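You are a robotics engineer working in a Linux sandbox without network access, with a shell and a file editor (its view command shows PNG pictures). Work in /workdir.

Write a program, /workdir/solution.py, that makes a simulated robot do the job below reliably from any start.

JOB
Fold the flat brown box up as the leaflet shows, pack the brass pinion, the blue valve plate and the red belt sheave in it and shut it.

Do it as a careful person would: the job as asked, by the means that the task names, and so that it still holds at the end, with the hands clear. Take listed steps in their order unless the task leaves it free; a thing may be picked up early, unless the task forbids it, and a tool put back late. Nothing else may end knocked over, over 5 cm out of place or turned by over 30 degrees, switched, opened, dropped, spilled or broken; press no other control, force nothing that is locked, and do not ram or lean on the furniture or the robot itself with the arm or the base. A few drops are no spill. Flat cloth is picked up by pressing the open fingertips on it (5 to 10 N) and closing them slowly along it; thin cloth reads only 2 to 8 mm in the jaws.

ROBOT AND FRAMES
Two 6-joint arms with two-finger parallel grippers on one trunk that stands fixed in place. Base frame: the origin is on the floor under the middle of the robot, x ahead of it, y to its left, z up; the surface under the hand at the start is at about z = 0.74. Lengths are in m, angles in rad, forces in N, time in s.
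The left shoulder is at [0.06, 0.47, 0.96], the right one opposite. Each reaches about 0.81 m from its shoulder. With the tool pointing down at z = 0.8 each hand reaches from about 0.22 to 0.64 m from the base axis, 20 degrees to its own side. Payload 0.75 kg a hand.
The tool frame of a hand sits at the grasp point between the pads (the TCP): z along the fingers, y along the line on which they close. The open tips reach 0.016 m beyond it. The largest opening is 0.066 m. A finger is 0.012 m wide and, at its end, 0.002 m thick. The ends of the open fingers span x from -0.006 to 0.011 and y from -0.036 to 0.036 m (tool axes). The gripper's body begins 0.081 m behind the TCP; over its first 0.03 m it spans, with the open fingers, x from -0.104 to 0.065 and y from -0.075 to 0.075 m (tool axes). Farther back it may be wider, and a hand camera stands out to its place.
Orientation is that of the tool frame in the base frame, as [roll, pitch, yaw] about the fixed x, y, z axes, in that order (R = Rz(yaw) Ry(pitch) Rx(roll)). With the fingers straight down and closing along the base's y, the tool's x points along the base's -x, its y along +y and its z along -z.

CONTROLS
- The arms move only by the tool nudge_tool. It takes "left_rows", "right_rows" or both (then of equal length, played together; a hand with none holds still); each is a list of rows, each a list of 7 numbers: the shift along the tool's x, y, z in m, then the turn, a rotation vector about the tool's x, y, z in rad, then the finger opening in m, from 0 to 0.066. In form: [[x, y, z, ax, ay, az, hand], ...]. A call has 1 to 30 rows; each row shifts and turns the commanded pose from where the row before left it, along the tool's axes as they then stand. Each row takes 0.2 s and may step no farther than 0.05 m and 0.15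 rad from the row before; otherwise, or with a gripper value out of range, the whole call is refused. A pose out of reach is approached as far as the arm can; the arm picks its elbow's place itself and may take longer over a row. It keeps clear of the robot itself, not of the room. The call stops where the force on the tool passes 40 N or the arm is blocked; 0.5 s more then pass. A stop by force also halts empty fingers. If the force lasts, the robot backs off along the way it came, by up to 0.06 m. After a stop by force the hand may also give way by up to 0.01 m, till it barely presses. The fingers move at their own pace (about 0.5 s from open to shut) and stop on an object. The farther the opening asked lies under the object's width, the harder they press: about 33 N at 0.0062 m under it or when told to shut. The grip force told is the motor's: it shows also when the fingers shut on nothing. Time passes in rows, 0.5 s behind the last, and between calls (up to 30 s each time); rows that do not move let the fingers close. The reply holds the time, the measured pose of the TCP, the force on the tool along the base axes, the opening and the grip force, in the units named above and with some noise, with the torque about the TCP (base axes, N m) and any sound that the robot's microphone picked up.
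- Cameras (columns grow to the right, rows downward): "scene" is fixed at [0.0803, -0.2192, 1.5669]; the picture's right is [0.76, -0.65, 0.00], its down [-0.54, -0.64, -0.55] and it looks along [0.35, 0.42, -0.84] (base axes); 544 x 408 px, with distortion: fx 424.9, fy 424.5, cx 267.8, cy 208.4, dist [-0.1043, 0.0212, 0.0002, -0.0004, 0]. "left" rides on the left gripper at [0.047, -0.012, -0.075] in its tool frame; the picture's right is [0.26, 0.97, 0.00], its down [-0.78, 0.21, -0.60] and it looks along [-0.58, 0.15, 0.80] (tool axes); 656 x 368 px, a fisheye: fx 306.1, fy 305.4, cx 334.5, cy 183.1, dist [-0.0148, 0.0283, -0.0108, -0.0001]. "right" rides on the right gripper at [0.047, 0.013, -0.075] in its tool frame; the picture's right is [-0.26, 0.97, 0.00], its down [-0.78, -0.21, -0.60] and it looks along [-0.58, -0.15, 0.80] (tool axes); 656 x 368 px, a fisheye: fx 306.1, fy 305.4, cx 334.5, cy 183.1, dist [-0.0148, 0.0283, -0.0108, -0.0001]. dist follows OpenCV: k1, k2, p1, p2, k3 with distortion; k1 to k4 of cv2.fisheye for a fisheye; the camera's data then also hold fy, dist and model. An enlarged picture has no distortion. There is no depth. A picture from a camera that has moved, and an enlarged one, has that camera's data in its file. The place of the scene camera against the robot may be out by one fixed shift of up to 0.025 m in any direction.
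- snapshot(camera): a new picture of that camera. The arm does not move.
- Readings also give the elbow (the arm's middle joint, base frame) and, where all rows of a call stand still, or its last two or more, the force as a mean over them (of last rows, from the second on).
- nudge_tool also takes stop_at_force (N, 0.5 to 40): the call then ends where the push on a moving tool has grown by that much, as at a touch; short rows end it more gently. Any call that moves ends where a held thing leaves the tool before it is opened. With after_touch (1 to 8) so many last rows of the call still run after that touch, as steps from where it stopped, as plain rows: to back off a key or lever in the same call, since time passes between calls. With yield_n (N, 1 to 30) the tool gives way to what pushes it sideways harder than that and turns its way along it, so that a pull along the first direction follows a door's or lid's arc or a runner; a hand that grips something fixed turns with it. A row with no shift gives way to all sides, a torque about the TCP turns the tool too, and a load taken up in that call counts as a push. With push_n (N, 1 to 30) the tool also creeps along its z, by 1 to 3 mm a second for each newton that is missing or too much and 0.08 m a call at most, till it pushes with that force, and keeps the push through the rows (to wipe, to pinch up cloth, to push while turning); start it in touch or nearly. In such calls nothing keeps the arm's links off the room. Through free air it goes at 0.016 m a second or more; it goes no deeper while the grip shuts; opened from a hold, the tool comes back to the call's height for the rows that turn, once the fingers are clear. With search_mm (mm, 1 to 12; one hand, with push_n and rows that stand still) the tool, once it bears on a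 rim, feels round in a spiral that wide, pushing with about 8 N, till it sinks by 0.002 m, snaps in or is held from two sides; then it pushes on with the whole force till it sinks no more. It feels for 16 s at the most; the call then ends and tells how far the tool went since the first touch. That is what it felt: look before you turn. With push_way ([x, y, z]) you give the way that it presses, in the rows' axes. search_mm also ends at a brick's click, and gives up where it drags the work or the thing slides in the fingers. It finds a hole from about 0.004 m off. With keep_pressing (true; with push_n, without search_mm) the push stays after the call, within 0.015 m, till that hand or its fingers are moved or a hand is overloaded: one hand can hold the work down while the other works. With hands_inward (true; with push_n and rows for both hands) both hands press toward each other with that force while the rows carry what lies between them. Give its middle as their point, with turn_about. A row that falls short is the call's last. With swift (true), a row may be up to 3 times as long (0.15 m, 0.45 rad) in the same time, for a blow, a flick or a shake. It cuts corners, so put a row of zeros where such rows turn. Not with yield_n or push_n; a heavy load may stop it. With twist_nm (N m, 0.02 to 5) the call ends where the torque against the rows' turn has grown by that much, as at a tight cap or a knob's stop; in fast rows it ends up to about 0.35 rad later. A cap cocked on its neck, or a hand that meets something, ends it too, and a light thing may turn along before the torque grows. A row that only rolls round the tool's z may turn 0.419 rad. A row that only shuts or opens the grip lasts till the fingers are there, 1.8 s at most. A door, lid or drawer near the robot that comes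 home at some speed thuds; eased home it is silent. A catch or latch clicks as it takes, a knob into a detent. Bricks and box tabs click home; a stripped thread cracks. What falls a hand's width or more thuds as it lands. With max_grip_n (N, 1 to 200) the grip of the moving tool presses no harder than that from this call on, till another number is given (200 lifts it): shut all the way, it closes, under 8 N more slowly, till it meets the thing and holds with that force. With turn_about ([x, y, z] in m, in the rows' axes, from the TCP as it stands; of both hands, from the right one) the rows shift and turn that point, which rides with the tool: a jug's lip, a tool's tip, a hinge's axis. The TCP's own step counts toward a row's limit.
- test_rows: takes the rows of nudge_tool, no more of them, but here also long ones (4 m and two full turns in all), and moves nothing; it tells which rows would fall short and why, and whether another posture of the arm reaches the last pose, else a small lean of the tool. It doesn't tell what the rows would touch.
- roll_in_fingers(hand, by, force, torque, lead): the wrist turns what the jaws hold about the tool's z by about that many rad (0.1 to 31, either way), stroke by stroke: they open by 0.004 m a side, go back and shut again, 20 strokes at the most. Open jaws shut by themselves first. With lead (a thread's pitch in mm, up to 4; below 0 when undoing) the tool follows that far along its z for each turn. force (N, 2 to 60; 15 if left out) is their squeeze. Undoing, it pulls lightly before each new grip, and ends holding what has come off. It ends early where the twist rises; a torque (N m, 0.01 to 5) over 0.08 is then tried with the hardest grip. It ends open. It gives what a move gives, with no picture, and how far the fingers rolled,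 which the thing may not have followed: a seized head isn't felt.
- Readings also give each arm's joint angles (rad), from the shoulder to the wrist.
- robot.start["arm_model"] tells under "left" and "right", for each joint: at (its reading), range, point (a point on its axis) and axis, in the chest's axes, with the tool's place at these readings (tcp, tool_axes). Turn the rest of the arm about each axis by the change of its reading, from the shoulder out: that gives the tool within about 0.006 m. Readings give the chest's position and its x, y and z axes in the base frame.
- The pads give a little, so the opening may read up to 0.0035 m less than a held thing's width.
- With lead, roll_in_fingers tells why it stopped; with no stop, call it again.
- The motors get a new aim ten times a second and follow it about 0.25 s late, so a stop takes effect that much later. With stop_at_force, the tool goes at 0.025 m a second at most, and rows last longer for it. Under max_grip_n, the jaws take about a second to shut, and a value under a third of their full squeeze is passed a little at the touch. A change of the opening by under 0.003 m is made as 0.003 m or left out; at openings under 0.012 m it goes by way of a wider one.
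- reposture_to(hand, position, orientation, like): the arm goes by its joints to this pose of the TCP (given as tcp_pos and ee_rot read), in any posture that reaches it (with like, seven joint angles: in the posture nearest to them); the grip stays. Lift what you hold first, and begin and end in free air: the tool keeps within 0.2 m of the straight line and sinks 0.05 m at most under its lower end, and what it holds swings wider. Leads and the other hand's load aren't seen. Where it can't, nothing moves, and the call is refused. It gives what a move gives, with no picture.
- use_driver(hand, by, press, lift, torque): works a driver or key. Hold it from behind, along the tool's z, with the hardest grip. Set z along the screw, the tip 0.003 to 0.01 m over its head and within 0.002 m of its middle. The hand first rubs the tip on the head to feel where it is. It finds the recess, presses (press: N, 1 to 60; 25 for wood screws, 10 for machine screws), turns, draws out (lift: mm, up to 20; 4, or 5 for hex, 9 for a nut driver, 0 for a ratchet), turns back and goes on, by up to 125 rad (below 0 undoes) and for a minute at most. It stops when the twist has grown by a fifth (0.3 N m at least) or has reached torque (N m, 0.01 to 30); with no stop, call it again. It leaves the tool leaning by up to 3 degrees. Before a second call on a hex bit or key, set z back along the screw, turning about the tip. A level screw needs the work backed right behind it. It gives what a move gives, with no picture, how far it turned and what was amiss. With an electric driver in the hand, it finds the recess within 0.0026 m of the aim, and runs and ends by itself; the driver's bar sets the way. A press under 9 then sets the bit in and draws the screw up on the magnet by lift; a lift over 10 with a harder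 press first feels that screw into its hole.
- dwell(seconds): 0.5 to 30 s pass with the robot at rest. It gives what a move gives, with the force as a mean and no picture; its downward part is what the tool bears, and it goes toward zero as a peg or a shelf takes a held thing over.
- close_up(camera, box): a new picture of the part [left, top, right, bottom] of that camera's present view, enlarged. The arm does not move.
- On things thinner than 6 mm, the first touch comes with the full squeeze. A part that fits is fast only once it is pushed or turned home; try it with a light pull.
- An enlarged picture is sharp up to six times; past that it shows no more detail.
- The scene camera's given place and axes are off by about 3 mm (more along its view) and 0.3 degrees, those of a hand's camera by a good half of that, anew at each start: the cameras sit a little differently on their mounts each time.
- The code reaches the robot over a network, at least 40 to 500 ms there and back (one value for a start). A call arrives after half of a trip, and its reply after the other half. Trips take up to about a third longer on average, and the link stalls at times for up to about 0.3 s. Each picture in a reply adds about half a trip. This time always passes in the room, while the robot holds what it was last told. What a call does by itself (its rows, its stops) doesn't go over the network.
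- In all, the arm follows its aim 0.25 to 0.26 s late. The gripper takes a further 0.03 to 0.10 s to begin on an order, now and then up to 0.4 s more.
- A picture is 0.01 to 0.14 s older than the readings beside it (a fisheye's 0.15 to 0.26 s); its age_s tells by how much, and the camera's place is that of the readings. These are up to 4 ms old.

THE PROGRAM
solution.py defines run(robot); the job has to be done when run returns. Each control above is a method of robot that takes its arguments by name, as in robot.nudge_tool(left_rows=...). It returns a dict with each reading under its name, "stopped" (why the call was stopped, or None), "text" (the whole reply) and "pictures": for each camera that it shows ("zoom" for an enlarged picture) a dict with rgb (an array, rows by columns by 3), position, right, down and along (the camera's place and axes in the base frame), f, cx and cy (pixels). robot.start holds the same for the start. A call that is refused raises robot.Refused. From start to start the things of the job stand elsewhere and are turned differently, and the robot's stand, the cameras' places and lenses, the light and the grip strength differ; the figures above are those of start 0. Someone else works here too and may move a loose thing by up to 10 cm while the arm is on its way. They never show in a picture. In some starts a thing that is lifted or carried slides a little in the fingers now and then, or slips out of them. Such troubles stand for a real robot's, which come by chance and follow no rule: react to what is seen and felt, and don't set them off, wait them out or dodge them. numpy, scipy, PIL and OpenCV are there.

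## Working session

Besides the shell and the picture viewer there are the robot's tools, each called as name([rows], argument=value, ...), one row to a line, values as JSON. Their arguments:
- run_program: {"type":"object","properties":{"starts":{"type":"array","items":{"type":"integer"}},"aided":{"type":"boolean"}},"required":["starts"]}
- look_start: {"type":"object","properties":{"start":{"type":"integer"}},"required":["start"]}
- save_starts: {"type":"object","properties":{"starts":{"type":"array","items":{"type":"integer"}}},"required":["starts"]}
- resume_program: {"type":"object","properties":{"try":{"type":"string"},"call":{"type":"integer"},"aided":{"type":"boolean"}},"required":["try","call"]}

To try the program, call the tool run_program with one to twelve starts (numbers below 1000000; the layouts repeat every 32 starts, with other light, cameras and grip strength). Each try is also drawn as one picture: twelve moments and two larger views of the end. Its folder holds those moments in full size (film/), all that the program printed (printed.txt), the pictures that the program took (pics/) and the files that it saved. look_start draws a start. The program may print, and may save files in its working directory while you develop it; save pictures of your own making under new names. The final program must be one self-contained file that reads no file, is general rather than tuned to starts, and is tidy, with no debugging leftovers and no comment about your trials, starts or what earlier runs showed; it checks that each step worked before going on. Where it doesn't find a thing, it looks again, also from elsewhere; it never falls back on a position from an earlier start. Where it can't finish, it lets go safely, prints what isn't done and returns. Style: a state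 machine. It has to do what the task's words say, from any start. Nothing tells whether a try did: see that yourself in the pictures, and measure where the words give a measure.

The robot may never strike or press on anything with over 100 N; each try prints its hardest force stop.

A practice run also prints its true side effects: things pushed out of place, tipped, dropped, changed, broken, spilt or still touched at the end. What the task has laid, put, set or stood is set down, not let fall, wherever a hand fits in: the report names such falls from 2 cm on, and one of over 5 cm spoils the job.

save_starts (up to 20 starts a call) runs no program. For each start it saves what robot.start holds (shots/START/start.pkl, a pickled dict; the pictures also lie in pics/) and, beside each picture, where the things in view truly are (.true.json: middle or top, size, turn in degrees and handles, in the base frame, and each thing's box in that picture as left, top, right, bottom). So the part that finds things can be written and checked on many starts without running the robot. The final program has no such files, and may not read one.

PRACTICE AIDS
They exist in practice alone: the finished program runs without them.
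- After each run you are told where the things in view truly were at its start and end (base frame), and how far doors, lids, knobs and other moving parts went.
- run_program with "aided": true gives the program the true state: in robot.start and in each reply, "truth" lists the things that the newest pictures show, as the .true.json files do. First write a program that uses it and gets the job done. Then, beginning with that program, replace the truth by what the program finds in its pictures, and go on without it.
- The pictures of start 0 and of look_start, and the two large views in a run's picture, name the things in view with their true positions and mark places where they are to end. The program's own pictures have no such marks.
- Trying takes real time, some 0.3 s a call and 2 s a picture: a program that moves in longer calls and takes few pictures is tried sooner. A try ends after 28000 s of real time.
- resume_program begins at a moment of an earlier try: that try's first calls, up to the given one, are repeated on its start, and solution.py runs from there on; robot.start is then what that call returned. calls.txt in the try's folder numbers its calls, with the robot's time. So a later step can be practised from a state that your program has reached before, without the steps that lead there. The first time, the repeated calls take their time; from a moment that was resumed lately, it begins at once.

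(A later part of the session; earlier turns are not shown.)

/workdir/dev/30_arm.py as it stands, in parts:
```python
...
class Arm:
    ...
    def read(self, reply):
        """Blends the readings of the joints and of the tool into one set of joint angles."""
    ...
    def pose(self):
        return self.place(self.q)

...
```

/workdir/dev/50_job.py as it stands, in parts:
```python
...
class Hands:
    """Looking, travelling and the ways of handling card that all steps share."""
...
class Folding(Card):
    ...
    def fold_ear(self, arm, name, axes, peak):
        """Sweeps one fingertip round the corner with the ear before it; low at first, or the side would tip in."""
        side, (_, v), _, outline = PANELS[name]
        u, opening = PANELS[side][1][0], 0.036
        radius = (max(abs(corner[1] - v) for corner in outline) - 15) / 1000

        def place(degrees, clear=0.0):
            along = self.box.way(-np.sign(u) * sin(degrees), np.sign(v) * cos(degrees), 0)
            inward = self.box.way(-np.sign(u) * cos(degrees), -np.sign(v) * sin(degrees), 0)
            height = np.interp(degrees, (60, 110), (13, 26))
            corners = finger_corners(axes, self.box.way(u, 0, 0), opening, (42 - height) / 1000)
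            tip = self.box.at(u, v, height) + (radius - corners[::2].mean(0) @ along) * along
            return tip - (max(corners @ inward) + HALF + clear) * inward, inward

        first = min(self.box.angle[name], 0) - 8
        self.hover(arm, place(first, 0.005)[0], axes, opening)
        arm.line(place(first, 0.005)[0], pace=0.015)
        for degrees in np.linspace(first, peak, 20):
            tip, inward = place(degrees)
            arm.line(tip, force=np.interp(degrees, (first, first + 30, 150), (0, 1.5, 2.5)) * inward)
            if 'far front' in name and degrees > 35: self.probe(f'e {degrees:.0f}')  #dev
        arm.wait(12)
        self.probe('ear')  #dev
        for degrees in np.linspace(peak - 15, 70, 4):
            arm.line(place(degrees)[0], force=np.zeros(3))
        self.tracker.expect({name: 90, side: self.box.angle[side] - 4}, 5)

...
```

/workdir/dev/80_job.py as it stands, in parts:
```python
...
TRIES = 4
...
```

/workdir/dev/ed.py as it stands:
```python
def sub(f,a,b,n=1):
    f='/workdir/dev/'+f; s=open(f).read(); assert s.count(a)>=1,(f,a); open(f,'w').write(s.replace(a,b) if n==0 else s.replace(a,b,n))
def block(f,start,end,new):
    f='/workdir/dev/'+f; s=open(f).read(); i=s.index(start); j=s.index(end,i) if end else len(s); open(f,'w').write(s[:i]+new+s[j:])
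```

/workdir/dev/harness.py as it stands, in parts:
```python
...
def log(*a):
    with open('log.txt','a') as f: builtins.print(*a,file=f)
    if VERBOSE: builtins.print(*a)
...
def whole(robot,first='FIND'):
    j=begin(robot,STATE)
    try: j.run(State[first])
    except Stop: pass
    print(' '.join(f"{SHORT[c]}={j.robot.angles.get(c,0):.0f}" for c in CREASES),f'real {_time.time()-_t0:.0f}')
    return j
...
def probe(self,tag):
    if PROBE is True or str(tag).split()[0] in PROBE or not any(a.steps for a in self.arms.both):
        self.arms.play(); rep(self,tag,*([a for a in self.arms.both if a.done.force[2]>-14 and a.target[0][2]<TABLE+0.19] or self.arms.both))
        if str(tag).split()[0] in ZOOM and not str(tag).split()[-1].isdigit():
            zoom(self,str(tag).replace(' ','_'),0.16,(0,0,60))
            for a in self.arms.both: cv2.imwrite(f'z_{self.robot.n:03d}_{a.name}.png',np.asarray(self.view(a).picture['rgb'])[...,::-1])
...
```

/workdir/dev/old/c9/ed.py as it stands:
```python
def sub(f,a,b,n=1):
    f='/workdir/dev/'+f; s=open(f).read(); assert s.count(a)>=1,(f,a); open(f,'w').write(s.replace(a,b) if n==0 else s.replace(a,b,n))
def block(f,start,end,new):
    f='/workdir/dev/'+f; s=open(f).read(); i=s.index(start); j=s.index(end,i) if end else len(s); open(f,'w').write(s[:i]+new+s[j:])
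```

```bash
cd /workdir; cat dev/10_math.py dev/20_box.py dev/30_arm.py
```

```text
"""Folds the flat mailer box, packs three parts in it and shuts it."""
import re
from collections import Counter, namedtuple
from contextlib import suppress
from enum import Enum
from functools import partial

import cv2
import numpy as np
from scipy.ndimage import map_coordinates
from scipy.spatial.transform import Rotation

TABLE = 0.74
UP = np.array([0.0, 0.0, 1.0])


class Trouble(Exception):
    """A step did not work out."""


def unit(v):
    v = np.asarray(v, float)
    return v / np.linalg.norm(v, axis=-1, keepdims=True)


def rotation(vector):
    return Rotation.from_rotvec(vector).as_matrix()


def rotvec(matrix):
    return Rotation.from_matrix(matrix).as_rotvec()


def rz(a):
    c, s = np.cos(a), np.sin(a)
    return np.array([[c, -s, 0], [s, c, 0], [0, 0, 1.0]])


def ry(a):
    c, s = np.cos(a), np.sin(a)
    return np.array([[c, 0, s], [0, 1.0, 0], [-s, 0, c]])


def sin(degrees):
    return np.sin(np.radians(degrees))


def cos(degrees):
    return np.cos(np.radians(degrees))


def wrap(a):
    return (a + np.pi) % (2 * np.pi) - np.pi


def tool_axes(along, closing):
    """Tool orientation with the fingers along one direction, closing as nearly as may be along the other."""
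    z = unit(along)
    y = unit(closing - z * np.dot(closing, z))
    return np.stack([np.cross(y, z), y, z], 1)


# The blank: outlines in mm in the frame of its base (u across, v toward the lid, w up)

HALF = 0.0015
SIDE = [(91.5, -75), (136.5, -75), (136.5, 75), (91.5, 75)]
FRONT_EAR = [(94, -73.5), (94, -133), (125, -133), (135, -113), (135, -73.5)]
BACK_EAR = [(94, 73.5), (135, 73.5), (135, 105), (125, 125.5), (94, 125.5)]
WING = [(86, 127.5), (92, 129), (98, 132), (107, 140.5), (116, 152.5), (124.5, 168), (124.5, 244), (86, 258)]


def mirrored(outline):
    return [(-u, v) for u, v in outline[::-1]]


def symmetric(half):
    return half + mirrored(half)


# name: parent, a point on the crease, the axis about which it folds up, outline
PANELS = {
    "base": (None, (0, 0), (0, 0), symmetric([(91.5, -76.5), (91.5, 76.5)])),
    "far side": ("base", (91.5, 0), (0, -1), SIDE),
    "near side": ("base", (-91.5, 0), (0, 1), mirrored(SIDE)),
    "far front ear": ("far side", (0, -73.5), (-1, 0), FRONT_EAR),
    "near front ear": ("near side", (0, -73.5), (-1, 0), mirrored(FRONT_EAR)),
    "far back ear": ("far side", (0, 73.5), (1, 0), BACK_EAR),
    "near back ear": ("near side", (0, 73.5), (1, 0), mirrored(BACK_EAR)),
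    "front wall": ("base", (0, -76.5), (-1, 0), symmetric([(93, -123), (93, -83), (91.5, -76.5)])),
    "wall top": ("front wall", (0, -121.5), (-1, 0), symmetric([(88.5, -128.2), (88.5, -121.5)])),
    "inner wall": ("wall top", (0, -128.2), (-1, 0),
                   symmetric([(33, -172.5), (34, -176), (66, -176), (67, -172.5), (85.5, -172.5), (88.5, -128.2)])),
    "back wall": ("base", (0, 76.5), (1, 0), symmetric([(91.5, 76.5), (91.5, 123)])),
    "lid": ("back wall", (0, 121.5), (1, 0), symmetric([(88, 121.5), (88, 266.5)])),
    "far wing": ("lid", (86, 0), (0, -1), WING),
    "near wing": ("lid", (-86, 0), (0, 1), mirrored(WING)),
    "flap": ("lid", (0, 265), (1, 0), symmetric([(83, 265), (71, 302)])),
}
NAMES = list(PANELS)
CREASES = NAMES[1:]


def carried_by(name):
    """The creases between a panel and the base."""
    return [] if name == "base" else [name] + carried_by(PANELS[name][0])


def outline_samples(spacing=3.0):
    rows = []
    for index, name in enumerate(NAMES):
        corners = np.array(PANELS[name][3], float)
        for a, b in zip(corners, np.roll(corners, -1, 0)):
            length = np.linalg.norm(b - a)
            t = (b - a) / length
            rows += [(index, *(a + t * s), t[1], -t[0]) for s in np.arange(2, length - 1.9, spacing)]
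    rows = np.array(rows)
    flat = np.zeros(len(rows))
    return rows[:, 0].astype(int), np.c_[rows[:, 1:3] / 1000, flat], np.c_[rows[:, 3:], flat]


def panel_raster(name):
    """The panel drawn at two pixels a mm, with the middle of the base at row 400 and column 300."""
    image = np.zeros((1040, 600), np.uint8)
    cv2.fillPoly(image, [np.int32((np.array(PANELS[name][3]) * 2 + (300, 400)) * 16)], 1, shift=4)
    return image.astype(bool)


EDGE_PANEL, EDGE_POINT, EDGE_NORMAL = outline_samples()
RASTERS = [panel_raster(name) for name in NAMES]
CARRIES = np.array([[crease in carried_by(name) for crease in CREASES] for name in NAMES])


class Box:
    """Where the box is and how far each crease is folded (degrees)."""

    def __init__(self, x=0.0, y=0.0, yaw=0.0):
        self.origin = np.array([x, y, TABLE + HALF])
        self.axes = rz(yaw)
        self.angle = dict.fromkeys(CREASES, 0.0)

    @property
    def yaw(self):
        return np.arctan2(self.axes[1, 0], self.axes[0, 0])

    @property
    def footprint(self):
        corners = [self.on(name, *corner)[:2] for name in NAMES for corner in PANELS[name][3]]
        return cv2.convexHull(np.float32(corners))[:, 0]

    def copy(self, angles=()):
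        other = Box()
        other.origin, other.axes, other.angle = self.origin.copy(), self.axes.copy(), {**self.angle, **dict(angles)}
        return other

    def frame(self, name):
        """Rotation and shift that take a panel from the flat blank to its place."""
        if name == "base":
            return self.axes, self.origin
        parent, pivot, axis, _ = PANELS[name]
        axes, shift = self.frame(parent)
        pivot = np.array([*pivot, 0]) / 1000
        turned = axes @ rotation(np.array([*axis, 0]) * np.radians(self.angle[name]))
        return turned, shift + (axes - turned) @ pivot

    def at(self, u, v, w):
        """The place at u and v from the middle of the base and w over its underside, in mm."""
        return self.origin + self.axes @ (np.array([u, v, w]) / 1000 - HALF * UP)

    def local(self, point):
        return (self.axes.T @ (point - self.origin) + HALF * UP) * 1000

    def way(self, u, v, w):
        return self.axes @ np.array([u, v, w], float)

    def on(self, name, u, v, w=0.0):
        """The place of a point of the blank, w mm off the panel's middle toward its inner face."""
        axes, shift = self.frame(name)
        return shift + axes @ np.array([u, v, w]) / 1000

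    def cast(self, eye, rays):
        """For each ray from the eye: the nearest panel that it hits (or -1) and how far along the ray."""
        hit, depth = np.full(len(rays), -1), np.full(len(rays), np.inf)
        for index, name in enumerate(NAMES):
            axes, shift = self.frame(name)
            start, way = axes.T @ (eye - shift), rays @ axes
            for height in (-HALF, 0, HALF):
                far = (height - start[2]) / (way[:, 2] + 1e-12)
                cell = np.rint(np.clip((start[:2] + way[:, :2] * far[:, None]) * 2000 + (300, 400), 0, (599, 1039)))
                met = RASTERS[index][cell[:, 1].astype(int), cell[:, 0].astype(int)] & (far > 0) & (far < depth)
                hit[met], depth[met] = index, far[met]
        return hit, depth


# The arms. A pose is that of the point where the shut fingertips meet.

UPPER_ARM, BEND, FOREARM, HAND = 0.30586, 0.1961, 0.300, 0.1997
TIP = np.array([0.0025, 0.0, 0.016])
OPEN = 0.066
LOWEST = np.array([-3.0, -1.75, 0.40, -3.0, -1.78, -3.0])
HIGHEST = np.array([3.0, 1.20, 3.00, 3.0, 2.14, 3.0])
STIFFNESS = np.array([73.0, 280.0, 215.0, 58.0, 85.0, 25.0])
FRICTION = np.array([4.7, 12.5, 8.0, 2.0, 1.5, 5.0]) / 1000
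SAG = np.array([0.0, -8.0, 3.0, 0.0, -2.5, 0.0]) / 1000

Step = namedtuple("Step", "q opening force")


class OutOfReach(Trouble):
    pass


class Arm:
    """One arm: its kinematics, what is known of its errors, and the steps that it is to take next."""

    def __init__(self, name, reply):
        self.name = name
        self.side = 1 if name == "left" else -1
        self.shoulder = np.array([0.06, 0.47 * self.side, reply["chest position"][2]])
        self.signs = np.array([-1, 1, 1, -1, 1, -1.0]) if name == "left" else np.ones(6)
        self.offset, self.shift, self.bias = np.zeros(6), np.zeros(3), SAG.copy()
        self.read(reply)
        self.anchor(self.opening)

    def chain(self, q):
        """Fingertip pose and Jacobian of a faultless arm."""
        waist = rz(q[0])
        elbow = self.shoulder + waist @ ry(q[1] + BEND)[:, 2] * UPPER_ARM
        forearm = waist @ ry(q[1] + q[2])
        wrist = elbow + forearm[:, 2] * FOREARM
        rolled = forearm @ rz(q[3])
        axes = rolled @ ry(q[4]) @ rz(q[5])
        tip = wrist + axes @ (TIP + HAND * UP)
        turns = np.array([UP, waist[:, 1], waist[:, 1], forearm[:, 2], rolled[:, 1], axes[:, 2]])
        points = np.array([self.shoulder, self.shoulder, elbow, wrist, wrist, wrist])
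        return tip, axes, np.vstack([np.cross(turns, tip - points).T, turns.T])

    def place(self, q):
        """The true pose at these joint readings."""
        tip, axes, _ = self.chain(q + self.offset)
        return tip + self.shift, axes

    def solve(self, tip, axes, near):
        """The joint readings, nearest to those given, at which the true pose is this one."""
        d = tip - self.shift - axes @ (TIP + HAND * UP) - self.shoulder
        c = (d @ d - UPPER_ARM ** 2 - FOREARM ** 2) / (2 * UPPER_ARM * FOREARM)
        if abs(c) > 1:
            raise OutOfReach(f"the {self.name} arm does not reach {np.round(tip, 3)}")
        bend = np.arccos(c)
        q1 = np.arctan2(d[1], d[0])
        q2 = np.arctan2(np.hypot(d[0], d[1]), d[2]) - np.arctan2(FOREARM * np.sin(bend), UPPER_ARM + FOREARM * c) - BEND
        m = (rz(q1) @ ry(q2 + bend + BEND)).T @ axes
        q4, q5, q6 = np.arctan2(m[1, 2], m[0, 2]), np.arccos(np.clip(m[2, 2], -1, 1)), np.arctan2(m[2, 1], -m[2, 0])
        both = wrap(np.array([[q1, q2, bend + BEND, q4, q5, q6],
                              [q1, q2, bend + BEND, q4 + np.pi, -q5, q6 + np.pi]]) - self.offset)
        q = min(both, key=lambda q: np.abs(q - near).sum())
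        if (q < LOWEST).any() or (q > HIGHEST).any():
            raise OutOfReach(f"the {self.name} arm meets a joint limit at {np.round(tip, 3)}")
        return q

    def read(self, reply):
        """Blends the readings of the joints and of the tool into one set of joint angles."""
        joints = reply[self.name + "_joint angles"]
        q = np.array(joints[:2] + joints[3:]) * self.signs
        tip, axes, jacobian = self.chain(q)
        told = Rotation.from_euler("xyz", reply[self.name + "_ee_rot"]).as_matrix()
        miss = np.r_[reply[self.name + "_tcp_pos"] + axes @ TIP - tip, rotvec(told @ axes.T)]
        weight = 1 / np.array([0.0003] * 3 + [0.002] * 3)
        system = np.vstack([jacobian * weight[:, None], np.eye(6) / 0.0007])
        self.q = q + np.linalg.lstsq(system, np.r_[miss * weight, np.zeros(6)], rcond=None)[0]
        self.opening = reply[self.name + "_gripper_width"]
        self.force = np.array(reply[self.name + "_contact_force"])

    def anchor(self, opening):
        """The robot's own aim now is the pose that it reads."""
        self.aim, self.way, self.steps = self.q.copy(), np.zeros(6), []
        self.done = Step(self.q.copy(), min(opening, OPEN), np.zeros(3))

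    @property
    def last(self):
        return self.steps[-1] if self.steps else self.done

    @property
    def pose(self):
        return self.place(self.q)

    @property
    def target(self):
        return self.place(self.last.q)

    @property
    def miss(self):
        return self.pose[0] - self.place(self.done.q)[0]

    def line(self, tip=None, axes=None, opening=None, force=None, pace=0.02, rows=1):
        """Queues a straight move, pace m a row. The force is what the tool is to press with at its end."""
        first = self.last
        start, was = self.target
        tip, axes = start if tip is None else np.asarray(tip), was if axes is None else axes
        opening = first.opening if opening is None else opening
        force = first.force if force is None else np.asarray(force, float)
        turn = rotvec(was.T @ axes)
        rows = max(rows, int(np.ceil(max(np.linalg.norm(tip - start), 0.25 * np.linalg.norm(turn)) / pace)))
        for share in np.arange(1, rows + 1) / rows:
            q = self.solve(start + (tip - start) * share, was @ rotation(turn * share), self.last.q)
            self.steps.append(Step(q, opening, first.force + (force - first.force) * share))

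    def swing(self, tip, axes, opening=None):
        """Queues a move by the joints that eases to its end."""
        first = self.last
        q = self.solve(tip, axes, first.q * [1, 1, 1, 0.3, 0, 0.3] + [0, 0, 0, 0, 1, 0])
        probes = [self.chain(first.q + (q - first.q) * share) for share in np.linspace(0, 1, 9)]
        rows = 2 + int(8 * max(max(np.linalg.norm(b[0] - a[0]) / 0.042, np.linalg.norm(rotvec(a[1].T @ b[1])) / 0.13)
                               for a, b in zip(probes, probes[1:])))
        shares = np.cumsum(np.minimum(np.arange(rows, 0, -1) ** 2, 6))
        self.steps += [Step(first.q + (q - first.q) * share, first.opening if opening is None else opening, np.zeros(3))
                       for share in shares / shares[-1]]

    def wait(self, rows=1, opening=None):
        self.steps += [self.last if opening is None else self.last._replace(opening=opening)] * rows

    def command(self, step):
        """The joint aims that bring the arm to a step against its friction, its sag and the load."""
        was, now = (s.q + self.chain(s.q)[2][:3].T @ s.force / STIFFNESS for s in (self.done, step))
        if step.force[2] < -15 and np.allclose(step.q, self.done.q, atol=1e-4):
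            was = step.q
        self.way, self.done = np.clip(self.way + (now - was) / 0.001, -1, 1), step
        return now + self.bias + FRICTION * self.way

    def learn(self):
        """Takes note of how far from its aim a free arm has come to rest."""
        if not self.done.force.any() and self.target[0][2] > TABLE + 0.015 and np.linalg.norm(self.miss) < 0.012:
            self.bias = self.bias + 0.5 * (self.done.q - self.q)

    def row(self, aim, opening):
        (tip, axes, _), (new_tip, new_axes, _) = self.chain(self.aim), self.chain(aim)
        self.aim = aim
        shift = axes.T @ (new_tip - new_axes @ TIP - tip) + TIP
        return [*map(float, shift), *map(float, rotvec(axes.T @ new_axes)), float(np.clip(opening, 0, OPEN))]

    def parts(self, aim):
        """Into how many rows the way to this aim has to be cut."""
        (tip, axes, _), (new_tip, new_axes, _) = self.chain(self.aim), self.chain(aim)
        return 1 + int(max(np.linalg.norm(new_tip - tip) / 0.045, np.linalg.norm(rotvec(axes.T @ new_axes)) / 0.14))


class Arms:
    """Plays the queued steps of both arms together."""

    def __init__(self, robot):
        self.robot, self.reply, self.clicks = robot, robot.start, 0
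        self.left, self.right = self.both = Arm("left", robot.start), Arm("right", robot.start)

    def take(self, reply):
        self.reply = reply
        for arm in self.both:
            arm.read(reply)

    def level(self):
        """Lets the arm with fewer steps wait for the other."""
        longest = max(len(arm.steps) for arm in self.both)
        for arm in self.both:
            arm.wait(longest - len(arm.steps))

    def rows(self, plan):
        """One call's rows from the start of the plan, and for each row the entry of the plan that it leads to."""
        rows, entries = {arm.name + "_rows": [] for arm in self.both}, []
        for index, entry in enumerate(plan):
            parts = max(arm.parts(aim) for arm, (aim, _) in zip(self.both, entry))
            if len(entries) + parts > 30:
                break
            for left in range(parts, 0, -1):
                for arm, (aim, opening) in zip(self.both, entry):
                    rows[arm.name + "_rows"].append(arm.row(arm.aim + (aim - arm.aim) / left, opening))
            entries += [index] * parts
        return rows, entries

    def play(self, carrying=False):
        """Card that slips from between the fingers stops a call too; the move then goes on."""
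        travelling = [arm for arm in self.both if np.abs(arm.last.q - arm.done.q).max() > 0.05 and not carrying]
        idle = [arm for arm in self.both if not arm.steps]
        self.level()
        plan = [[(arm.aim if arm in idle else arm.command(step), step.opening) for arm, step in zip(self.both, steps)]
                for steps in zip(self.left.steps, self.right.steps)]
        for arm in self.both:
            arm.steps = []
        slips = 0
        while plan:
            rows, entries = self.rows(plan)
            self.take(self.robot.nudge_tool(**rows))
            barred = re.search(r".*(out of reach|would meet).*", self.reply["text"])
            stop = self.reply["stopped"] or (barred[0] if barred else "")
            self.clicks += str(self.reply.get("heard")).count("click")
            if not stop:
                plan = plan[entries[-1] + 1:]
                continue
            row = re.search(r"row (\d+)", stop)
            plan = plan[entries[min(int(row[1]), len(entries)) - 1 if row else -1]:]
            if carrying or slips > 10 or "held thing" not in stop:
                for arm, (_, opening) in zip(self.both, plan[0]):
                    arm.anchor(opening)
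                raise Trouble(f"a move was cut short: {stop}")
            self.halted(self.both, stop)  #dev
            slips += 1
            for arm in self.both:
                arm.aim = arm.q.copy()
        for arm in travelling:
            arm.learn()
```

```bash
cd /workdir; ls runs | tail -14; sed -n 1,60p runs/096_start44/log.txt | cut -c1-260; grep -n "" runs/096_start44/calls.txt | sed -n 40,100p | cut -c1-200
```

```text
093_start9
094_start5
095_start37
095_start40
096_start32
096_start33
096_start34
096_start36
096_start38
096_start43
096_start44
096_start46
096_start47
097_start38
## call 0 FIND real 0
   area 0.12211988
look 4 [308, 176, 245] m0.12 t=3 d[ 8 -6]1 @[0.333, 0.156]19
look 8 [176, 151, 224] m0.00 t=10 d[ 6 -3]0 @[0.333, 0.156]19
look 12 [266, 153, 103] m0.00 t=18 d[ 6 -3]0 @[0.333, 0.156]19
look 16 [170, 177, 210] m0.00 t=24 d[ 4 -1]0 @[0.333, 0.156]19
## call 16 CLEAR real 25
  seen 19 brass [0.524, -0.181] 0.40 0.79[ 5 -6] | blue [0.301, -0.077] 0.00 0.79[ 5 -5]4 | red [0.434, -0.18] 0.00 0.82[ 3 -5]
  seen 22 brass [0.524, -0.181] 0.91[ 2 -4] 0.78[ 4 -4] | blue [0.301, -0.077] 0.00 0.78[ 5 -5]7 | red [0.434, -0.18] 0.00 0.88[ 4 -5]
   shut @=[0.333, 0.156]19 | r [69 -384  4] e[-1 -1 -2] F[1 -1 1] g46.2
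   set  | r [65 -433  4] e[-1 -3 -2] F[4 0 6] g46.2
  seen 27 brass [0.538, -0.229] 0.89[ 1 -5] 0.78[ 5 -6] | blue [0.301, -0.077] 0.00 0.78[ 4 -5]4 | red [0.434, -0.18] 0.00 0.88[ 4 -5]
  seen 30 brass [0.538, -0.229] 0.45 0.78[ 5 -6] | blue [0.301, -0.077] 0.26 0.78[ 4 -4]7 | red [0.434, -0.18] 0.89[ 3 -4] 0.87[ 4 -5]
   shut  | r [-19 -352  2] e[-4 0 -4] F[-6 -2 5] g49.2
   set  | r [-32 -396  2] e[-3 2 -4] F[4 1 4] g49.2
  seen 35 brass [0.538, -0.229] 0.92[ 3 -5] 0.78[ 5 -6] | blue [0.301, -0.077] 0.43 0.79[ 4 -5]4 | red [0.435, -0.225] 0.89[ 3 -4] 0.88[ 5 -5]
  seen 38 brass [0.538, -0.229] 0.44 0.79[ 5 -6] | blue [0.301, -0.077] 0.89[ 4 -4]1 0.81[ 4 -4]4 | red [0.435, -0.225] 0.64[ 3 -3] 0.88[ 5 -5]
   shut  | r [-108 -211  3] e[-1 -1 -3] F[3 2 3] g39.6
   set  | r [-144 -360  3] e[-2 -3 -3] F[2 0 2] g39.6
  seen 43 brass [0.538, -0.229] 0.75[ 3 -4] 0.79[ 5 -6] | blue [0.317, -0.229] 0.87[ 3 -4]-2 0.78[ 3 -5]-2 | red [0.435, -0.225] 0.90[ 3 -4] 0.88[ 5 -5]
## call 43 PLACE real 69
look 47 [212, 105, 82] m0.06 t=80 d[ 6 -2]0 @[0.333, 0.157]19
!! Trying to slide the box into reach: a move was cut short: stopped in row 4 (left hand): the force on the tool passed its limit at 40 N (the readings are from after the stop); the commanded pose is now the measured one
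look 52 [318, 240, 293] m0.01 t=89 d[ 4 -1]-0 @[0.338, 0.149]18
## call 52 PLACE real 88
look 56 [212, 123, 80] m0.07 t=97 d[ 6 -1]-0 @[0.338, 0.149]18
!! Trying to slide the box into reach: a move was cut short: stopped in row 5 (left hand): the force on the tool passed its limit at 40 N (the readings are from after the stop); the commanded pose is now the measured one
look 61 [365, 276, 310] m0.01 t=106 d[ 5 -2]-1 @[0.35, 0.135]15
## call 61 PLACE real 106
look 65 [249, 99, 68] m0.05 t=115 d[ 5 -2]-1 @[0.35, 0.135]15
!! Trying to slide the box into reach: a move was cut short: stopped in row 3 (left hand): the force on the tool passed its limit at 43 N (the readings are from after the stop); the commanded pose is now the measured one
look 70 [388, 285, 328] m0.01 t=124 d[ 5 -2]-0 @[0.357, 0.128]13
## call 70 PLACE real 123
look 74 [258, 104, 69] m0.05 t=133 d[ 5 -1]-0 @[0.357, 0.128]13
look 79 [381, 112, 99] m0.02 t=139 d[ 5 -2]-1 @[0.382, 0.095]1
## call 79 FAR_SIDE real 140
look 83 [350, 144, 58] m0.02 t=146 d[ 5 -2]-1 @[0.382, 0.095]1
look 88 [332, 137, 59] m0.03 t=155 d[ 4 -2]-0 @[0.382, 0.095]1 fS=10/10
   short 6.3 fS=141 fFE=-13 fBE=-13 @=[0.381, 0.095]1 | l [35 45 33] e[5 -2 5] F[5 1 15] g65.5
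   short 3.9 fS=145 fFE=-23 fBE=-23 | l [33 46 31] e[3 -2 3] F[5 1 15] g65.9
   short 2.2 fS=148 fFE=-31 fBE=-31 | l [32 46 30] e[2 -1 1] F[8 -1 16] g65.9
   short -0.5 fS=152 fFE=-48 fBE=-48 | l [31 46 27] e[1 -1 -1] F[7 0 15] g65.9
look 97 [316, 128, 76] m0.03 t=175 d[ 6 -2]-0 @[0.381, 0.095]1 fS=89/90 fFE=-28/-29 fBE=-28/-29
## call 97 NEAR_SIDE real 179
look 102 [415, 207, 135] m0.02 t=185 d[ 5 -2]-1 @[0.414, 0.09]2
look 107 [391, 160, 125] m0.02 t=194 d[ 6 -3]-1 @[0.414, 0.09]2 nS=11/11
   short 4.6 fS=89 nS=145 fFE=-28 nFE=-23 fBE=-28 nBE=-23 @=[0.416, 0.089]1 | l [-32 44 31] e[-2 -1 4] F[-10  7 16] g65.9
   short 3.3 nS=148 nFE=-30 nBE=-30 | l [-31 44 30] e[-1 -1 3] F[-5 0 15] g65.9
   short 2.6 nFE=-38 nBE=-38 | l [-30 44 30] e[0 -1 3] F[-6 -2 15] g65.9
   short 1.0 nS=152 nFE=-47 nBE=-47 | l [-30 45 28] e[1 -1 1] F[-6 -3 12] g65.9
look 116 [469, 206, 91] m0.02 t=214 d[ 5 -2]-1 @[0.416, 0.089]1 nS=90/90 nFE=-26/-25 nBE=-26/-26
## call 116 BACK_EARS real 225
look 121 [426, 203, 90] m0.03 t=223 d[ 5 -2]-0 @[0.399, 0.081]0
look 126 [410, 192, 97] m0.02 t=236 d[ 5 -2]-0 @[0.399, 0.081]0 nS=79/80 nBE=91/90(6)
look 131 [423, 159, 95] m0.02 t=250 d[ 5 -2]-0 @[0.399, 0.081]0 fS=80/81 fBE=91/90(6)
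## call 131 FRONT_EARS real 266
look 136 [332, 95, 141] m0.01 t=259 d[ 5 -2]-1 @[0.388, 0.026]1
look 141 [346, 85, 115] m0.00 t=273 d[ 5 -2]-1 @[0.388, 0.026]1 nS=81/69 nFE=92/91(6)
look 146 [327, 82, 72] m0.02 t=287 d[ 5 -1]-0 @[0.392, 0.027]3 fS=75/76 fFE=88/50
## call 146 FRONT_WALL real 310
40:40 69.6 s nudge_tool
41:41 72.1 s nudge_tool
42:42 72.3 s snapshot
43:43 72.7 s snapshot
44:44 79.7 s nudge_tool
45:45 80.0 s close_up
46:46 80.4 s snapshot
47:47 80.7 s snapshot
48:48 82.5 s nudge_tool
49:49 88.8 s nudge_tool
50:50 89.0 s close_up
51:51 89.4 s snapshot
52:52 89.7 s snapshot
53:53 97.0 s nudge_tool
54:54 97.2 s close_up
55:55 97.5 s snapshot
56:56 97.9 s snapshot
57:57 99.9 s nudge_tool
58:58 106.2 s nudge_tool
59:59 106.4 s close_up
60:60 106.8 s snapshot
61:61 107.1 s snapshot
62:62 114.7 s nudge_tool
63:63 115.0 s close_up
64:64 115.3 s snapshot
65:65 115.7 s snapshot
66:66 117.3 s nudge_tool
67:67 124.1 s nudge_tool
68:68 124.3 s close_up
69:69 124.7 s snapshot
70:70 125.0 s snapshot
71:71 132.7 s nudge_tool
72:72 132.9 s close_up
73:73 133.2 s snapshot
74:74 133.5 s snapshot
75:75 136.9 s nudge_tool
76:76 138.9 s nudge_tool
77:77 139.1 s close_up
78:78 139.4 s snapshot
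79:79 139.8 s snapshot
80:80 145.6 s nudge_tool
81:81 145.8 s close_up
82:82 146.1 s snapshot
83:83 146.5 s snapshot
84:84 153.7 s nudge_tool
85:85 154.6 s nudge_tool
86:86 154.8 s close_up
87:87 155.2 s snapshot
88:88 155.5 s snapshot
89:89 162.7 s nudge_tool
90:90 164.2 s nudge_tool
91:91 165.7 s nudge_tool
92:92 167.3 s nudge_tool
93:93 168.8 s nudge_tool
94:94 174.8 s nudge_tool
95:95 174.9 s close_up
96:96 175.3 s snapshot
97:97 175.6 s snapshot
98:98 182.9 s nudge_tool
99:99 184.6 s nudge_tool
100:100 184.8 s close_up
```

```bash
cd /workdir; dev/mk runs/096_start44/state_43_PLACE.pkl <<'E'
EVERY=True; TRIES=1; STOP='FAR_SIDE'
_drag=Hands.drag
def drag(self,goal,*arms):
    for a in arms: log('   q',a.name,np.round(a.q,2),'bias',np.round(a.bias*1000,1),'way',np.round(a.way,1),'F',np.round(a.force),'tip',np.round(a.pose[0],3),'z',np.round(a.pose[1][:,2],2))
    _drag(self,goal,*arms)
Hands.drag=drag
def run(robot): whole(robot,'PLACE')
E
```

```text
(no output)
```

resume_program(try="096_start44", call=43, aided=true)

```text
start 44: the program ran to its end; ended at 98 s after 18 calls; force stops 0; side effects: none; picture: runs/098_start44/film.png
truly, at the start (base frame, m): flat brown box middle [0.333, 0.156, 0.741], turned 19.0 degrees; brass pinion middle [0.524, -0.181, 0.749], turned 52.0 degrees; flat brown box inside top [0.333, 0.158, 0.743], turned 19.0 degrees; blue valve plate middle [0.301, -0.077, 0.749], turned -106.0 degrees; red belt sheave middle [0.434, -0.18, 0.749], turned 169.0 degrees; flat brown box inner wall middle [0.383, 0.014, 0.741], turned to 0.0 degrees (shut 90.0, open 0.0); flat brown box front wall middle [0.366, 0.063, 0.741], turned to -0.0 degrees (shut 90.0, open 0.0); flat brown box wall top middle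 [0.375, 0.038, 0.741], turned to -0.0 degrees (shut 90.0, open 0.0); flat brown box left side middle [0.226, 0.119, 0.741], turned to 0.0 degrees (shut 90.0, open 0.0); flat brown box left front ear middle [0.259, 0.023, 0.741], turned to -0.0 degrees (shut 90.0, open 0.0); flat brown box right side middle [0.441, 0.194, 0.741], turned to 0.0 degrees (shut 90.0, open 0.0); flat brown box right front ear middle [0.475, 0.098, 0.741], turned to -0.0 degrees (shut 90.0, open 0.0); flat brown box back wall middle [0.3, 0.25, 0.741], turned to -0.0 degrees (shut 90.0, open 0.0); flat brown box left back ear middle [0.193, 0.212, 0.741], turned to 0.0 degrees (shut 90.0, open 0.0); flat brown box right back ear middle [0.408, 0.287, 0.741], turned to 0.0 degrees (shut 90.0, open 0.0); flat brown box lid middle [0.269, 0.339, 0.741], turned to -0.0 degrees (shut 90.0, open 0.0)
truly, at the end (base frame, m): flat brown box middle [0.38, 0.089, 0.742], turned 1.0 degrees; brass pinion middle [0.538, -0.229, 0.749], turned 48.0 degrees; flat brown box inside top [0.38, 0.091, 0.743], turned 1.0 degrees; blue valve plate middle [0.317, -0.229, 0.749], turned -139.0 degrees; red belt sheave middle [0.435, -0.225, 0.749], turned 165.0 degrees; flat brown box inner wall middle [0.381, -0.062, 0.741], turned to 0.1 degrees (shut 90.0, open 0.0); flat brown box lid middle [0.378, 0.282, 0.741], turned to 0.0 degrees (shut 90.0, open 0.0); flat brown box wall top middle [0.381, -0.036, 0.742], turned to -0.1 degrees (shut 90.0, open 0.0); flat brown box front wall middle [0.381, -0.01, 0.742], turned to 0.0 degrees (shut 90.0, open 0.0); flat brown box lid flap middle [0.377, 0.372, 0.742], turned to 0.0 degrees (shut 90.0, open 0.0); flat brown box back wall middle [0.379, 0.188,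 0.742], turned to -0.0 degrees (shut 90.0, open 0.0); flat brown box right lid wing middle [0.482, 0.286, 0.742], turned to 0.1 degrees (shut 90.0, open 0.0); flat brown box left lid wing middle [0.274, 0.284, 0.742], turned to 0.1 degrees (shut 90.0, open 0.0); flat brown box left front ear middle [0.267, -0.014, 0.742], turned to 0.0 degrees (shut 90.0, open 0.0); flat brown box right front ear middle [0.495, -0.012, 0.742], turned to 0.0 degrees (shut 90.0, open 0.0); flat brown box right back ear middle [0.493, 0.189, 0.742], turned to 0.1 degrees (shut 90.0, open 0.0)
truly, parts that move: flat brown box inner wall turns from 90 (shut) to 0 (open) degrees: 0 at the start, 0 to 0.2 on the way, 0.1 at the end; flat brown box front wall turns from 90 (shut) to 0 (open) degrees: -0 at the start, -0 to -0 on the way, 0 at the end; flat brown box wall top turns from 90 (shut) to 0 (open) degrees: -0 at the start, -0.1 to -0 on the way, -0.1 at the end; flat brown box left side turns from 90 (shut) to 0 (open) degrees: 0 at the start, 0 to 0.1 on the way, 0.1 at the end; flat brown box left front ear turns from 90 (shut) to 0 (open) degrees: -0 at the start, -0 to -0 on the way, 0 at the end; flat brown box right side turns from 90 (shut) to 0 (open) degrees: 0 at the start, 0 to 0.1 on the way, 0.1 at the end; flat brown box right front ear turns from 90 (shut) to 0 (open) degrees: -0 at the start, -0 to -0 on the way, 0 at the end; flat brown box back wall turns from 90 (shut) to 0 (open) degrees: -0 at the start, -0.1 to -0 on the way, -0 at the end
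fS=0 nS=0 fFE=0 nFE=0 fBE=0 nBE=0 FW=0 WT=-0 IW=0 BW=-0 L=0 fW=0 nW=0 FL=0 real 74
```

```bash
cd /workdir; cat runs/098_start44/log.txt | cut -c1-220 | awk '!(/call/ && seen[substr($0,index($0,"|"))]++)'
```

```text
## call 43 PLACE real 41
   call 44 @=[0.334, 0.157]19 | l [2 69 6] e[2 -1 4] F[0 2 30] g0.0 | r [-1 -150  1] e[-1 0 -1] F[2 2 23] g0.0
look 47 [213, 106, 81] m0.07 t=79 d[ 5 -2]0 @[0.334, 0.157]19
   q left [-0.75  0.44  2.08 -0.01  0.65 -1.57] bias [ 0.2  1.3 -6.1  9.7  2.5 -6.4] way [-1.  1.  1.  1. -1. -1.] F [-0.  2. 30.] tip [0.318 0.22  0.745] z [ 0.  0. -1.]
   q right [0.96 0.97 1.03 0.07 1.03 1.5 ] bias [ 4.3  6.3 -0.  -0.1 -1.7  5.1] way [ 1.   1.   1.  -1.   1.   0.5] F [ 1.  3. 24.] tip [0.386 0.013 0.741] z [ 0.08  0.1  -0.99]
   call 48 @=[0.378, 0.092]4 | l [41 -12  5] e[-4 0 4] F[-3 4 29] g0.0 | r [-28 -224  1] e[2 -7 -1] F[-2 -3 26] g0.0
   call 49  | l [0 73 78] e[2 0 -2] F[-1 0 -4] g0.0 | r [ 2 -149  73] e[3 -2 -7] F[0 -1 -4] g0.0
look 52 [364, 145, 101] m0.06 t=86 d[ 5 -1]-0 @[0.379, 0.092]4
   call 53  | l [-1 188  4] e[-1 -2 2] F[0 -1 24] g0.0 | r [-4 -150  1] e[-4 0 -1] F[2 2 23] g0.0
look 56 [232, 100, 64] m0.05 t=91 d[ 5 -2]-0 @[0.379, 0.093]4
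   q left [-0.53  0.46  2.05 -0.03  0.65 -1.56] bias [-0.3 -2.9 -2.9  7.7  3.7 -1.9] way [ 1.   1.   1.   0.7 -1.   0.6] F [-0. -2. 24.] tip [0.371 0.279 0.744] z [-0.   -0.01 -1.  ]
   q right [0.87 0.86 1.23 0.07 1.06 1.49] bias [ 7.7 -3.4  5.7  1.5 -4.   3.7] way [-1.  1.  1. -1. -1. -1.] F [ 1.  2. 23.] tip [ 0.39  -0.059  0.741] z [-0.   -0.01 -1.  ]
   call 57 @=[0.38, 0.089]1 | l [12 183  4] e[-5 -5 2] F[-6 2 29] g0.0 | r [-13 -153  1] e[-1 -3 -1] F[-3 -5 21] g0.0
   call 58  | l [4 193 79] e[2 -1 -1] F[-1 -1 -5] g0.0 | r [-2 -146  75] e[-4 0 -5] F[-1 -1 -4] g0.0
look 61 [365, 113, 87] m0.01 t=97 d[ 6 -2]-1 @[0.38, 0.089]1
## call 61 FAR_SIDE real 74
!! fS=0 nS=0 fFE=0 nFE=0 fBE=0 nBE=0 FW=0 WT=-0 IW=0 BW=-0 L=0 fW=0 nW=0 FL=0 real 74
```

```bash
cd /workdir; python3 - <<'E'
exec(open('dev/ed.py').read())
sub('50_job.py',"""            if 'far front' in name and degrees > 35: self.probe(f'e {degrees:.0f}')  #dev
""","""            if 'far front' in name and degrees > 95: self.probe(f'e {degrees:.0f}')  #dev
""")
E
grep -n "FRONT_EARS" -A14 runs/096_start38/log.txt | cut -c1-200 | head -30; echo; cat runs/097_start38/log.txt | cut -c1-200 | head -30
dev/mk runs/096_start38/state_123_FRONT_EARS.pkl <<'E'
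PROBE=['e','ear']; TRIES=1; STOP='FRONT_WALL'
def run(robot): whole(robot,'FRONT_EARS')
E
```

```text
49:## call 123 FRONT_EARS real 235
50-look 128 [245, 94, 158] m0.00 t=218 d[1 1]0 @[0.387, 0.02]1 nFE=-25/-24 fBE=93/92
51-look 133 [227, 95, 151] m0.00 t=231 d[1 1]0 @[0.387, 0.02]1 nS=77/78 nFE=93/87(6)
52-look 138 [226, 99, 111] m0.02 t=244 d[1 1]1 @[0.392, 0.021]4 fS=79/79 fFE=38/35 nFE=93/83(6)
53-## call 138 FRONT_WALL real 275
54-look 142 [166, 91, 117] m0.00 t=251 d[1 1]1 @[0.383, 0.05]4 fFE=38/90 nFE=93/90
55-look 147 [280, 104, 135] m0.00 t=264 d[1 1]1 @[0.383, 0.05]4 fS=91/91 nS=90/86
56-look 152 [218, 107, 114] m0.00 t=274 d[0 1]1 @[0.383, 0.051]4 WT=6/21(3) IW=19/3(3)
57-   seated fS=88 nS=90 fFE=90 nFE=90 fBE=93 nBE=90 FW=91 WT=59 IW=121 @=[0.383, 0.051]5 | r [0 -73 17] e[0 0 7] F[-12 -13 14] g8.1
58-   pushed WT=50 IW=116 | r [1 -69 12] e[1 4 2] F[9 10 -2] g17.4
59-   pushed WT=52 IW=118 | r [1 -70 11] e[1 2 1] F[8 9 -3] g14.6
60-   pushed  | r [-1 -71 10] e[-1 2 0] F[9 12 -5] g16.7
61-look 162 [159, 91, 157] m0.00 t=306 d[2 1]0 @[0.383, 0.051]5 fS=88/91 fFE=86/90 nFE=90/90 FW=52/50 WT=33/45 IW=71/57
62-!! Trying to roll the front wall over the ears: the front wall has sprung back
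63-look 167 [212, 454, 351] m0.00 t=316 d[1 1]0 @[0.384, 0.051]5 nS=90/89 WT=33/51(3) IW=71/51(3)

## call 123 FRONT_EARS real 180
look 128 [245, 94, 158] m0.00 t=218 d[1 1]-0 @[0.387, 0.021]1 nFE=-25/-24 fBE=93/92
   ear fS=82 nS=80 fFE=-33 nFE=167 fBE=93 nBE=91 @=[0.387, 0.021]1 | r [-61 -31 26] e[-11  3  0] F[5 5 -3] g36.0
look 134 [242, 93, 147] m0.00 t=232 d[0 0]-0 @[0.387, 0.021]1 nS=78/79 nFE=95/87(6)
   e 37 fS=92 nS=78 fFE=46 nFE=95 | r [46 -108  13] e[-5 3 0] F[7 4 -3] g36.0
   e 48 fFE=55 | r [40 -104  13] e[-3 3 0] F[6 3 -5] g36.0
   e 59 fFE=68 | r [34 -97 12] e[-4 5 -1] F[8 4 -5] g36.0
   e 70 fFE=79 | r [29 -89 15] e[-4 5 0] F[1 -1 -4] g36.0
   e 81 fFE=87 | r [27 -83 20] e[-3 3 2] F[0 -1 -5] g36.0
   e 92 fS=90 fFE=98 | r [27 -74 24] e[-1 3 2] F[-6 -7 3] g36.0
   e 103 fS=87 fFE=108 | r [27 -66 26] e[-1 3 2] F[-7 -6 2] g36.0
   e 114 fFE=117 | r [31 -59 28] e[1 2 2] F[-6 -7 2] g36.0
   e 126 fS=83 fFE=127 | r [36 -51 29] e[3 1 3] F[-6 -6 2] g36.0
   e 137 fFE=137 | r [42 -45 28] e[4 0 2] F[-7 -6 2] g36.0
   e 148 fS=81 fFE=145 | r [48 -40 29] e[4 -1 3] F[-8 -6 3] g36.0
   e 159 fS=77 fFE=155 | r [57 -36 28] e[7 -2 2] F[-8 -6 2] g36.0
   e 170 fS=75 fFE=163 | r [64 -34 28] e[6 -3 2] F[-8 -5 2] g36.0
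   ear  | r [64 -34 28] e[6 -3 2] F[-7 -5 2] g36.0
look 152 [205, 81, 116] m0.00 t=253 d[1 1]-0 @[0.387, 0.02]1 fS=75/76 fFE=93/90(6)
## call 152 FRONT_WALL real 232
look 156 [141, 86, 119] m0.00 t=260 d[1 1]0 @[0.382, 0.051]1 nFE=94/90
look 161 [341, 103, 147] m0.00 t=272 d[1 1]0 @[0.382, 0.052]1 fS=91/91 nS=90/86
   lifted fS=91 nS=90 fFE=92 FW=3 WT=10 IW=10 @=[0.382, 0.052]1 | r [ 1 -137  30] e[-4 2 0] F[-3 -18 -2] g66.0
   kinked FW=0 WT=39 IW=15 | r [ 2 -122  48] e[-3 0 -2] F[-7 -18 11] g66.0
look 167 [306, 103, 118] m0.00 t=283 d[1 1]0 @[0.382, 0.052]1 WT=16/15(3)
   upright FW=87 WT=35 IW=9 | r [-4 -85 56] e[-4 6 2] F[-5 -5 6] g66.0
   ro 54 FW=91 WT=46 IW=12 | r [-4 -77 48] e[-4 4 -1] F[-2 -7 6] g60.5
   ro 74 FW=89 WT=67 | r [-4 -74 37] e[-4 4 -3] F[-2 0 8] g63.9
   ro 93 FW=81 WT=93 IW=14 | r [-4 -76 31] e[-4 -4 -5] F[-7 -8 10] g54.9
   ro 112 nS=92 nFE=99 FW=83 IW=18 | r [-3 -66 34] e[-3 0 2] F[-7 -9 14] g38.7
```

resume_program(try="096_start38", call=123, aided=true)

```text
start 38: the program ran to its end; ended at 249 s after 23 calls; force stops 0; side effects: sb box is still touched; picture: runs/099_start38/film.png
truly, at the start (base frame, m): flat brown box middle [0.382, 0.317, 0.741], turned 2.0 degrees; brass pinion middle [0.418, 0.002, 0.749], turned 59.0 degrees; flat brown box inside top [0.382, 0.319, 0.743], turned 2.0 degrees; blue valve plate middle [0.515, 0.026, 0.749], turned 59.0 degrees; red belt sheave middle [0.465, -0.183, 0.749], turned -172.0 degrees; flat brown box back wall middle [0.379, 0.417, 0.741], turned to -0.0 degrees (shut 90.0, open 0.0); flat brown box right side middle [0.497, 0.321, 0.741], turned to 0.0 degrees (shut 90.0, open 0.0); flat brown box left side middle [0.268, 0.313, 0.741], turned to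 0.0 degrees (shut 90.0, open 0.0); flat brown box front wall middle [0.386, 0.218, 0.741], turned to -0.0 degrees (shut 90.0, open 0.0); flat brown box right back ear middle [0.493, 0.42, 0.741], turned to 0.0 degrees (shut 90.0, open 0.0); flat brown box left back ear middle [0.265, 0.412, 0.741], turned to 0.0 degrees (shut 90.0, open 0.0); flat brown box wall top middle [0.387, 0.192, 0.741], turned to -0.0 degrees (shut 90.0, open 0.0); flat brown box right front ear middle [0.5, 0.22, 0.741], turned to -0.0 degrees (shut 90.0, open 0.0); flat brown box lid middle [0.376, 0.511, 0.741], turned to 0.0 degrees (shut 90.0, open 0.0); flat brown box left front ear middle [0.272, 0.212, 0.741], turned to -0.0 degrees (shut 90.0, open 0.0); flat brown box inner wall middle [0.388, 0.167, 0.741], turned to 0.0 degrees (shut 90.0, open 0.0)
truly, at the end (base frame, m): flat brown box middle [0.387, 0.021, 0.741], turned 1.0 degrees; brass pinion middle [0.353, -0.233, 0.749], turned 46.0 degrees; flat brown box inside top [0.387, 0.023, 0.743], turned 1.0 degrees; blue valve plate middle [0.555, -0.23, 0.749], turned 27.0 degrees; red belt sheave middle [0.455, -0.228, 0.749], turned -176.0 degrees; flat brown box back wall middle [0.386, 0.12, 0.742], turned to 0.1 degrees (shut 90.0, open 0.0); flat brown box right back ear middle [0.458, 0.094, 0.77], turned to 93.1 degrees (shut 90.0, open 0.0); flat brown box left back ear middle [0.315, 0.093, 0.768], turned to 90.6 degrees (shut 90.0, open 0.0); flat brown box wall top middle [0.388, -0.104, 0.742], turned to -0.1 degrees (shut 90.0, open 0.0); flat brown box inner wall middle [0.388, -0.13, 0.742], turned to 0.1 degrees (shut 90.0, open 0.0); flat brown box front wall middle [0.388, -0.078, 0.742], turned to 0.2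 degrees (shut 90.0, open 0.0); flat brown box right side middle [0.484, 0.022, 0.763], turned to 75.6 degrees (shut 90.0, open 0.0); flat brown box left side middle [0.291, 0.02, 0.764], turned to 79.0 degrees (shut 90.0, open 0.0); flat brown box left front ear middle [0.32, -0.051, 0.769], turned to 93.9 degrees (shut 90.0, open 0.0); flat brown box right front ear middle [0.457, -0.05, 0.77], turned to 92.4 degrees (shut 90.0, open 0.0); flat brown box lid middle [0.385, 0.214, 0.742], turned to -0.1 degrees (shut 90.0, open 0.0)
truly, parts that move: flat brown box back wall turns from 90 (shut) to 0 (open) degrees: -0 at the start, -0 to 0.1 on the way, 0.1 at the end; flat brown box right side turns from 90 (shut) to 0 (open) degrees: 0 at the start, 0 to 87.5 on the way, 75.6 at the end; flat brown box left side turns from 90 (shut) to 0 (open) degrees: 0 at the start, 0 to 80.7 on the way, 79 at the end; flat brown box front wall turns from 90 (shut) to 0 (open) degrees: -0 at the start, -0 to 0.2 on the way, 0.2 at the end; flat brown box right back ear turns from 90 (shut) to 0 (open) degrees: 0 at the start, 0 to 93.3 on the way, 93.1 at the end; flat brown box left back ear turns from 90 (shut) to 0 (open) degrees: 0 at the start, 0 to 90.8 on the way, 90.6 at the end; flat brown box wall top turns from 90 (shut) to 0 (open) degrees: -0 at the start, -0.1 to -0 on the way, -0.1 at the end; flat brown box right front ear turns from 90 (shut) to 0 (open) degrees: -0 at the start, -33.6 to 163.2 on the way, 92.4 at the end
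fS=76 nS=79 fFE=92 nFE=94 fBE=93 nBE=91 FW=0 WT=-0 IW=0 BW=0 L=-0 fW=0 nW=0 FL=0 real 45
```

```bash
cd /workdir; cat runs/099_start38/log.txt | cut -c1-200 | head -30
```

```text
## call 123 FRONT_EARS real 0
look 128 [252, 92, 160] m0.00 t=218 d[1 1]-0 @[0.387, 0.021]1 nFE=-25/-24 fBE=93/92
   ear fS=82 nS=79 fFE=-34 nFE=166 fBE=93 nBE=91 @=[0.387, 0.021]1 | r [-61 -31 26] e[-10  3  0] F[3 5 -2] g36.0
look 134 [244, 92, 147] m0.00 t=232 d[1 1]-0 @[0.387, 0.021]1 nFE=94/86(6)
   e 103 fS=88 fFE=108 nFE=94 | r [27 -65 26] e[-1 4 2] F[-6 -5 2] g36.0
   e 114 fS=86 fFE=117 | r [30 -58 27] e[0 3 1] F[-6 -6 3] g36.0
   e 125 fFE=128 | r [35 -51 27] e[2 1 1] F[-7 -6 3] g36.0
   e 137 fS=84 fFE=136 | r [40 -45 27] e[3 0 1] F[-6 -6 3] g36.0
   e 148 fS=80 fFE=144 | r [47 -41 29] e[4 -1 3] F[-8 -6 2] g36.0
   e 159 fS=76 fFE=153 | r [56 -36 28] e[6 -2 2] F[-8 -5 2] g36.0
   e 170 fFE=162 | r [64 -34 27] e[6 -3 1] F[-7 -7 2] g36.0
   ear  | r [64 -34 27] e[7 -3 1] F[-8 -6 2] g36.0
look 146 [205, 81, 115] m0.00 t=249 d[1 1]-0 @[0.387, 0.021]1 fS=76/76 fFE=92/90(6)
## call 146 FRONT_WALL real 45
!! fS=76 nS=79 fFE=92 nFE=94 fBE=93 nBE=91 FW=0 WT=-0 IW=0 BW=0 L=-0 fW=0 nW=0 FL=0 real 45
```

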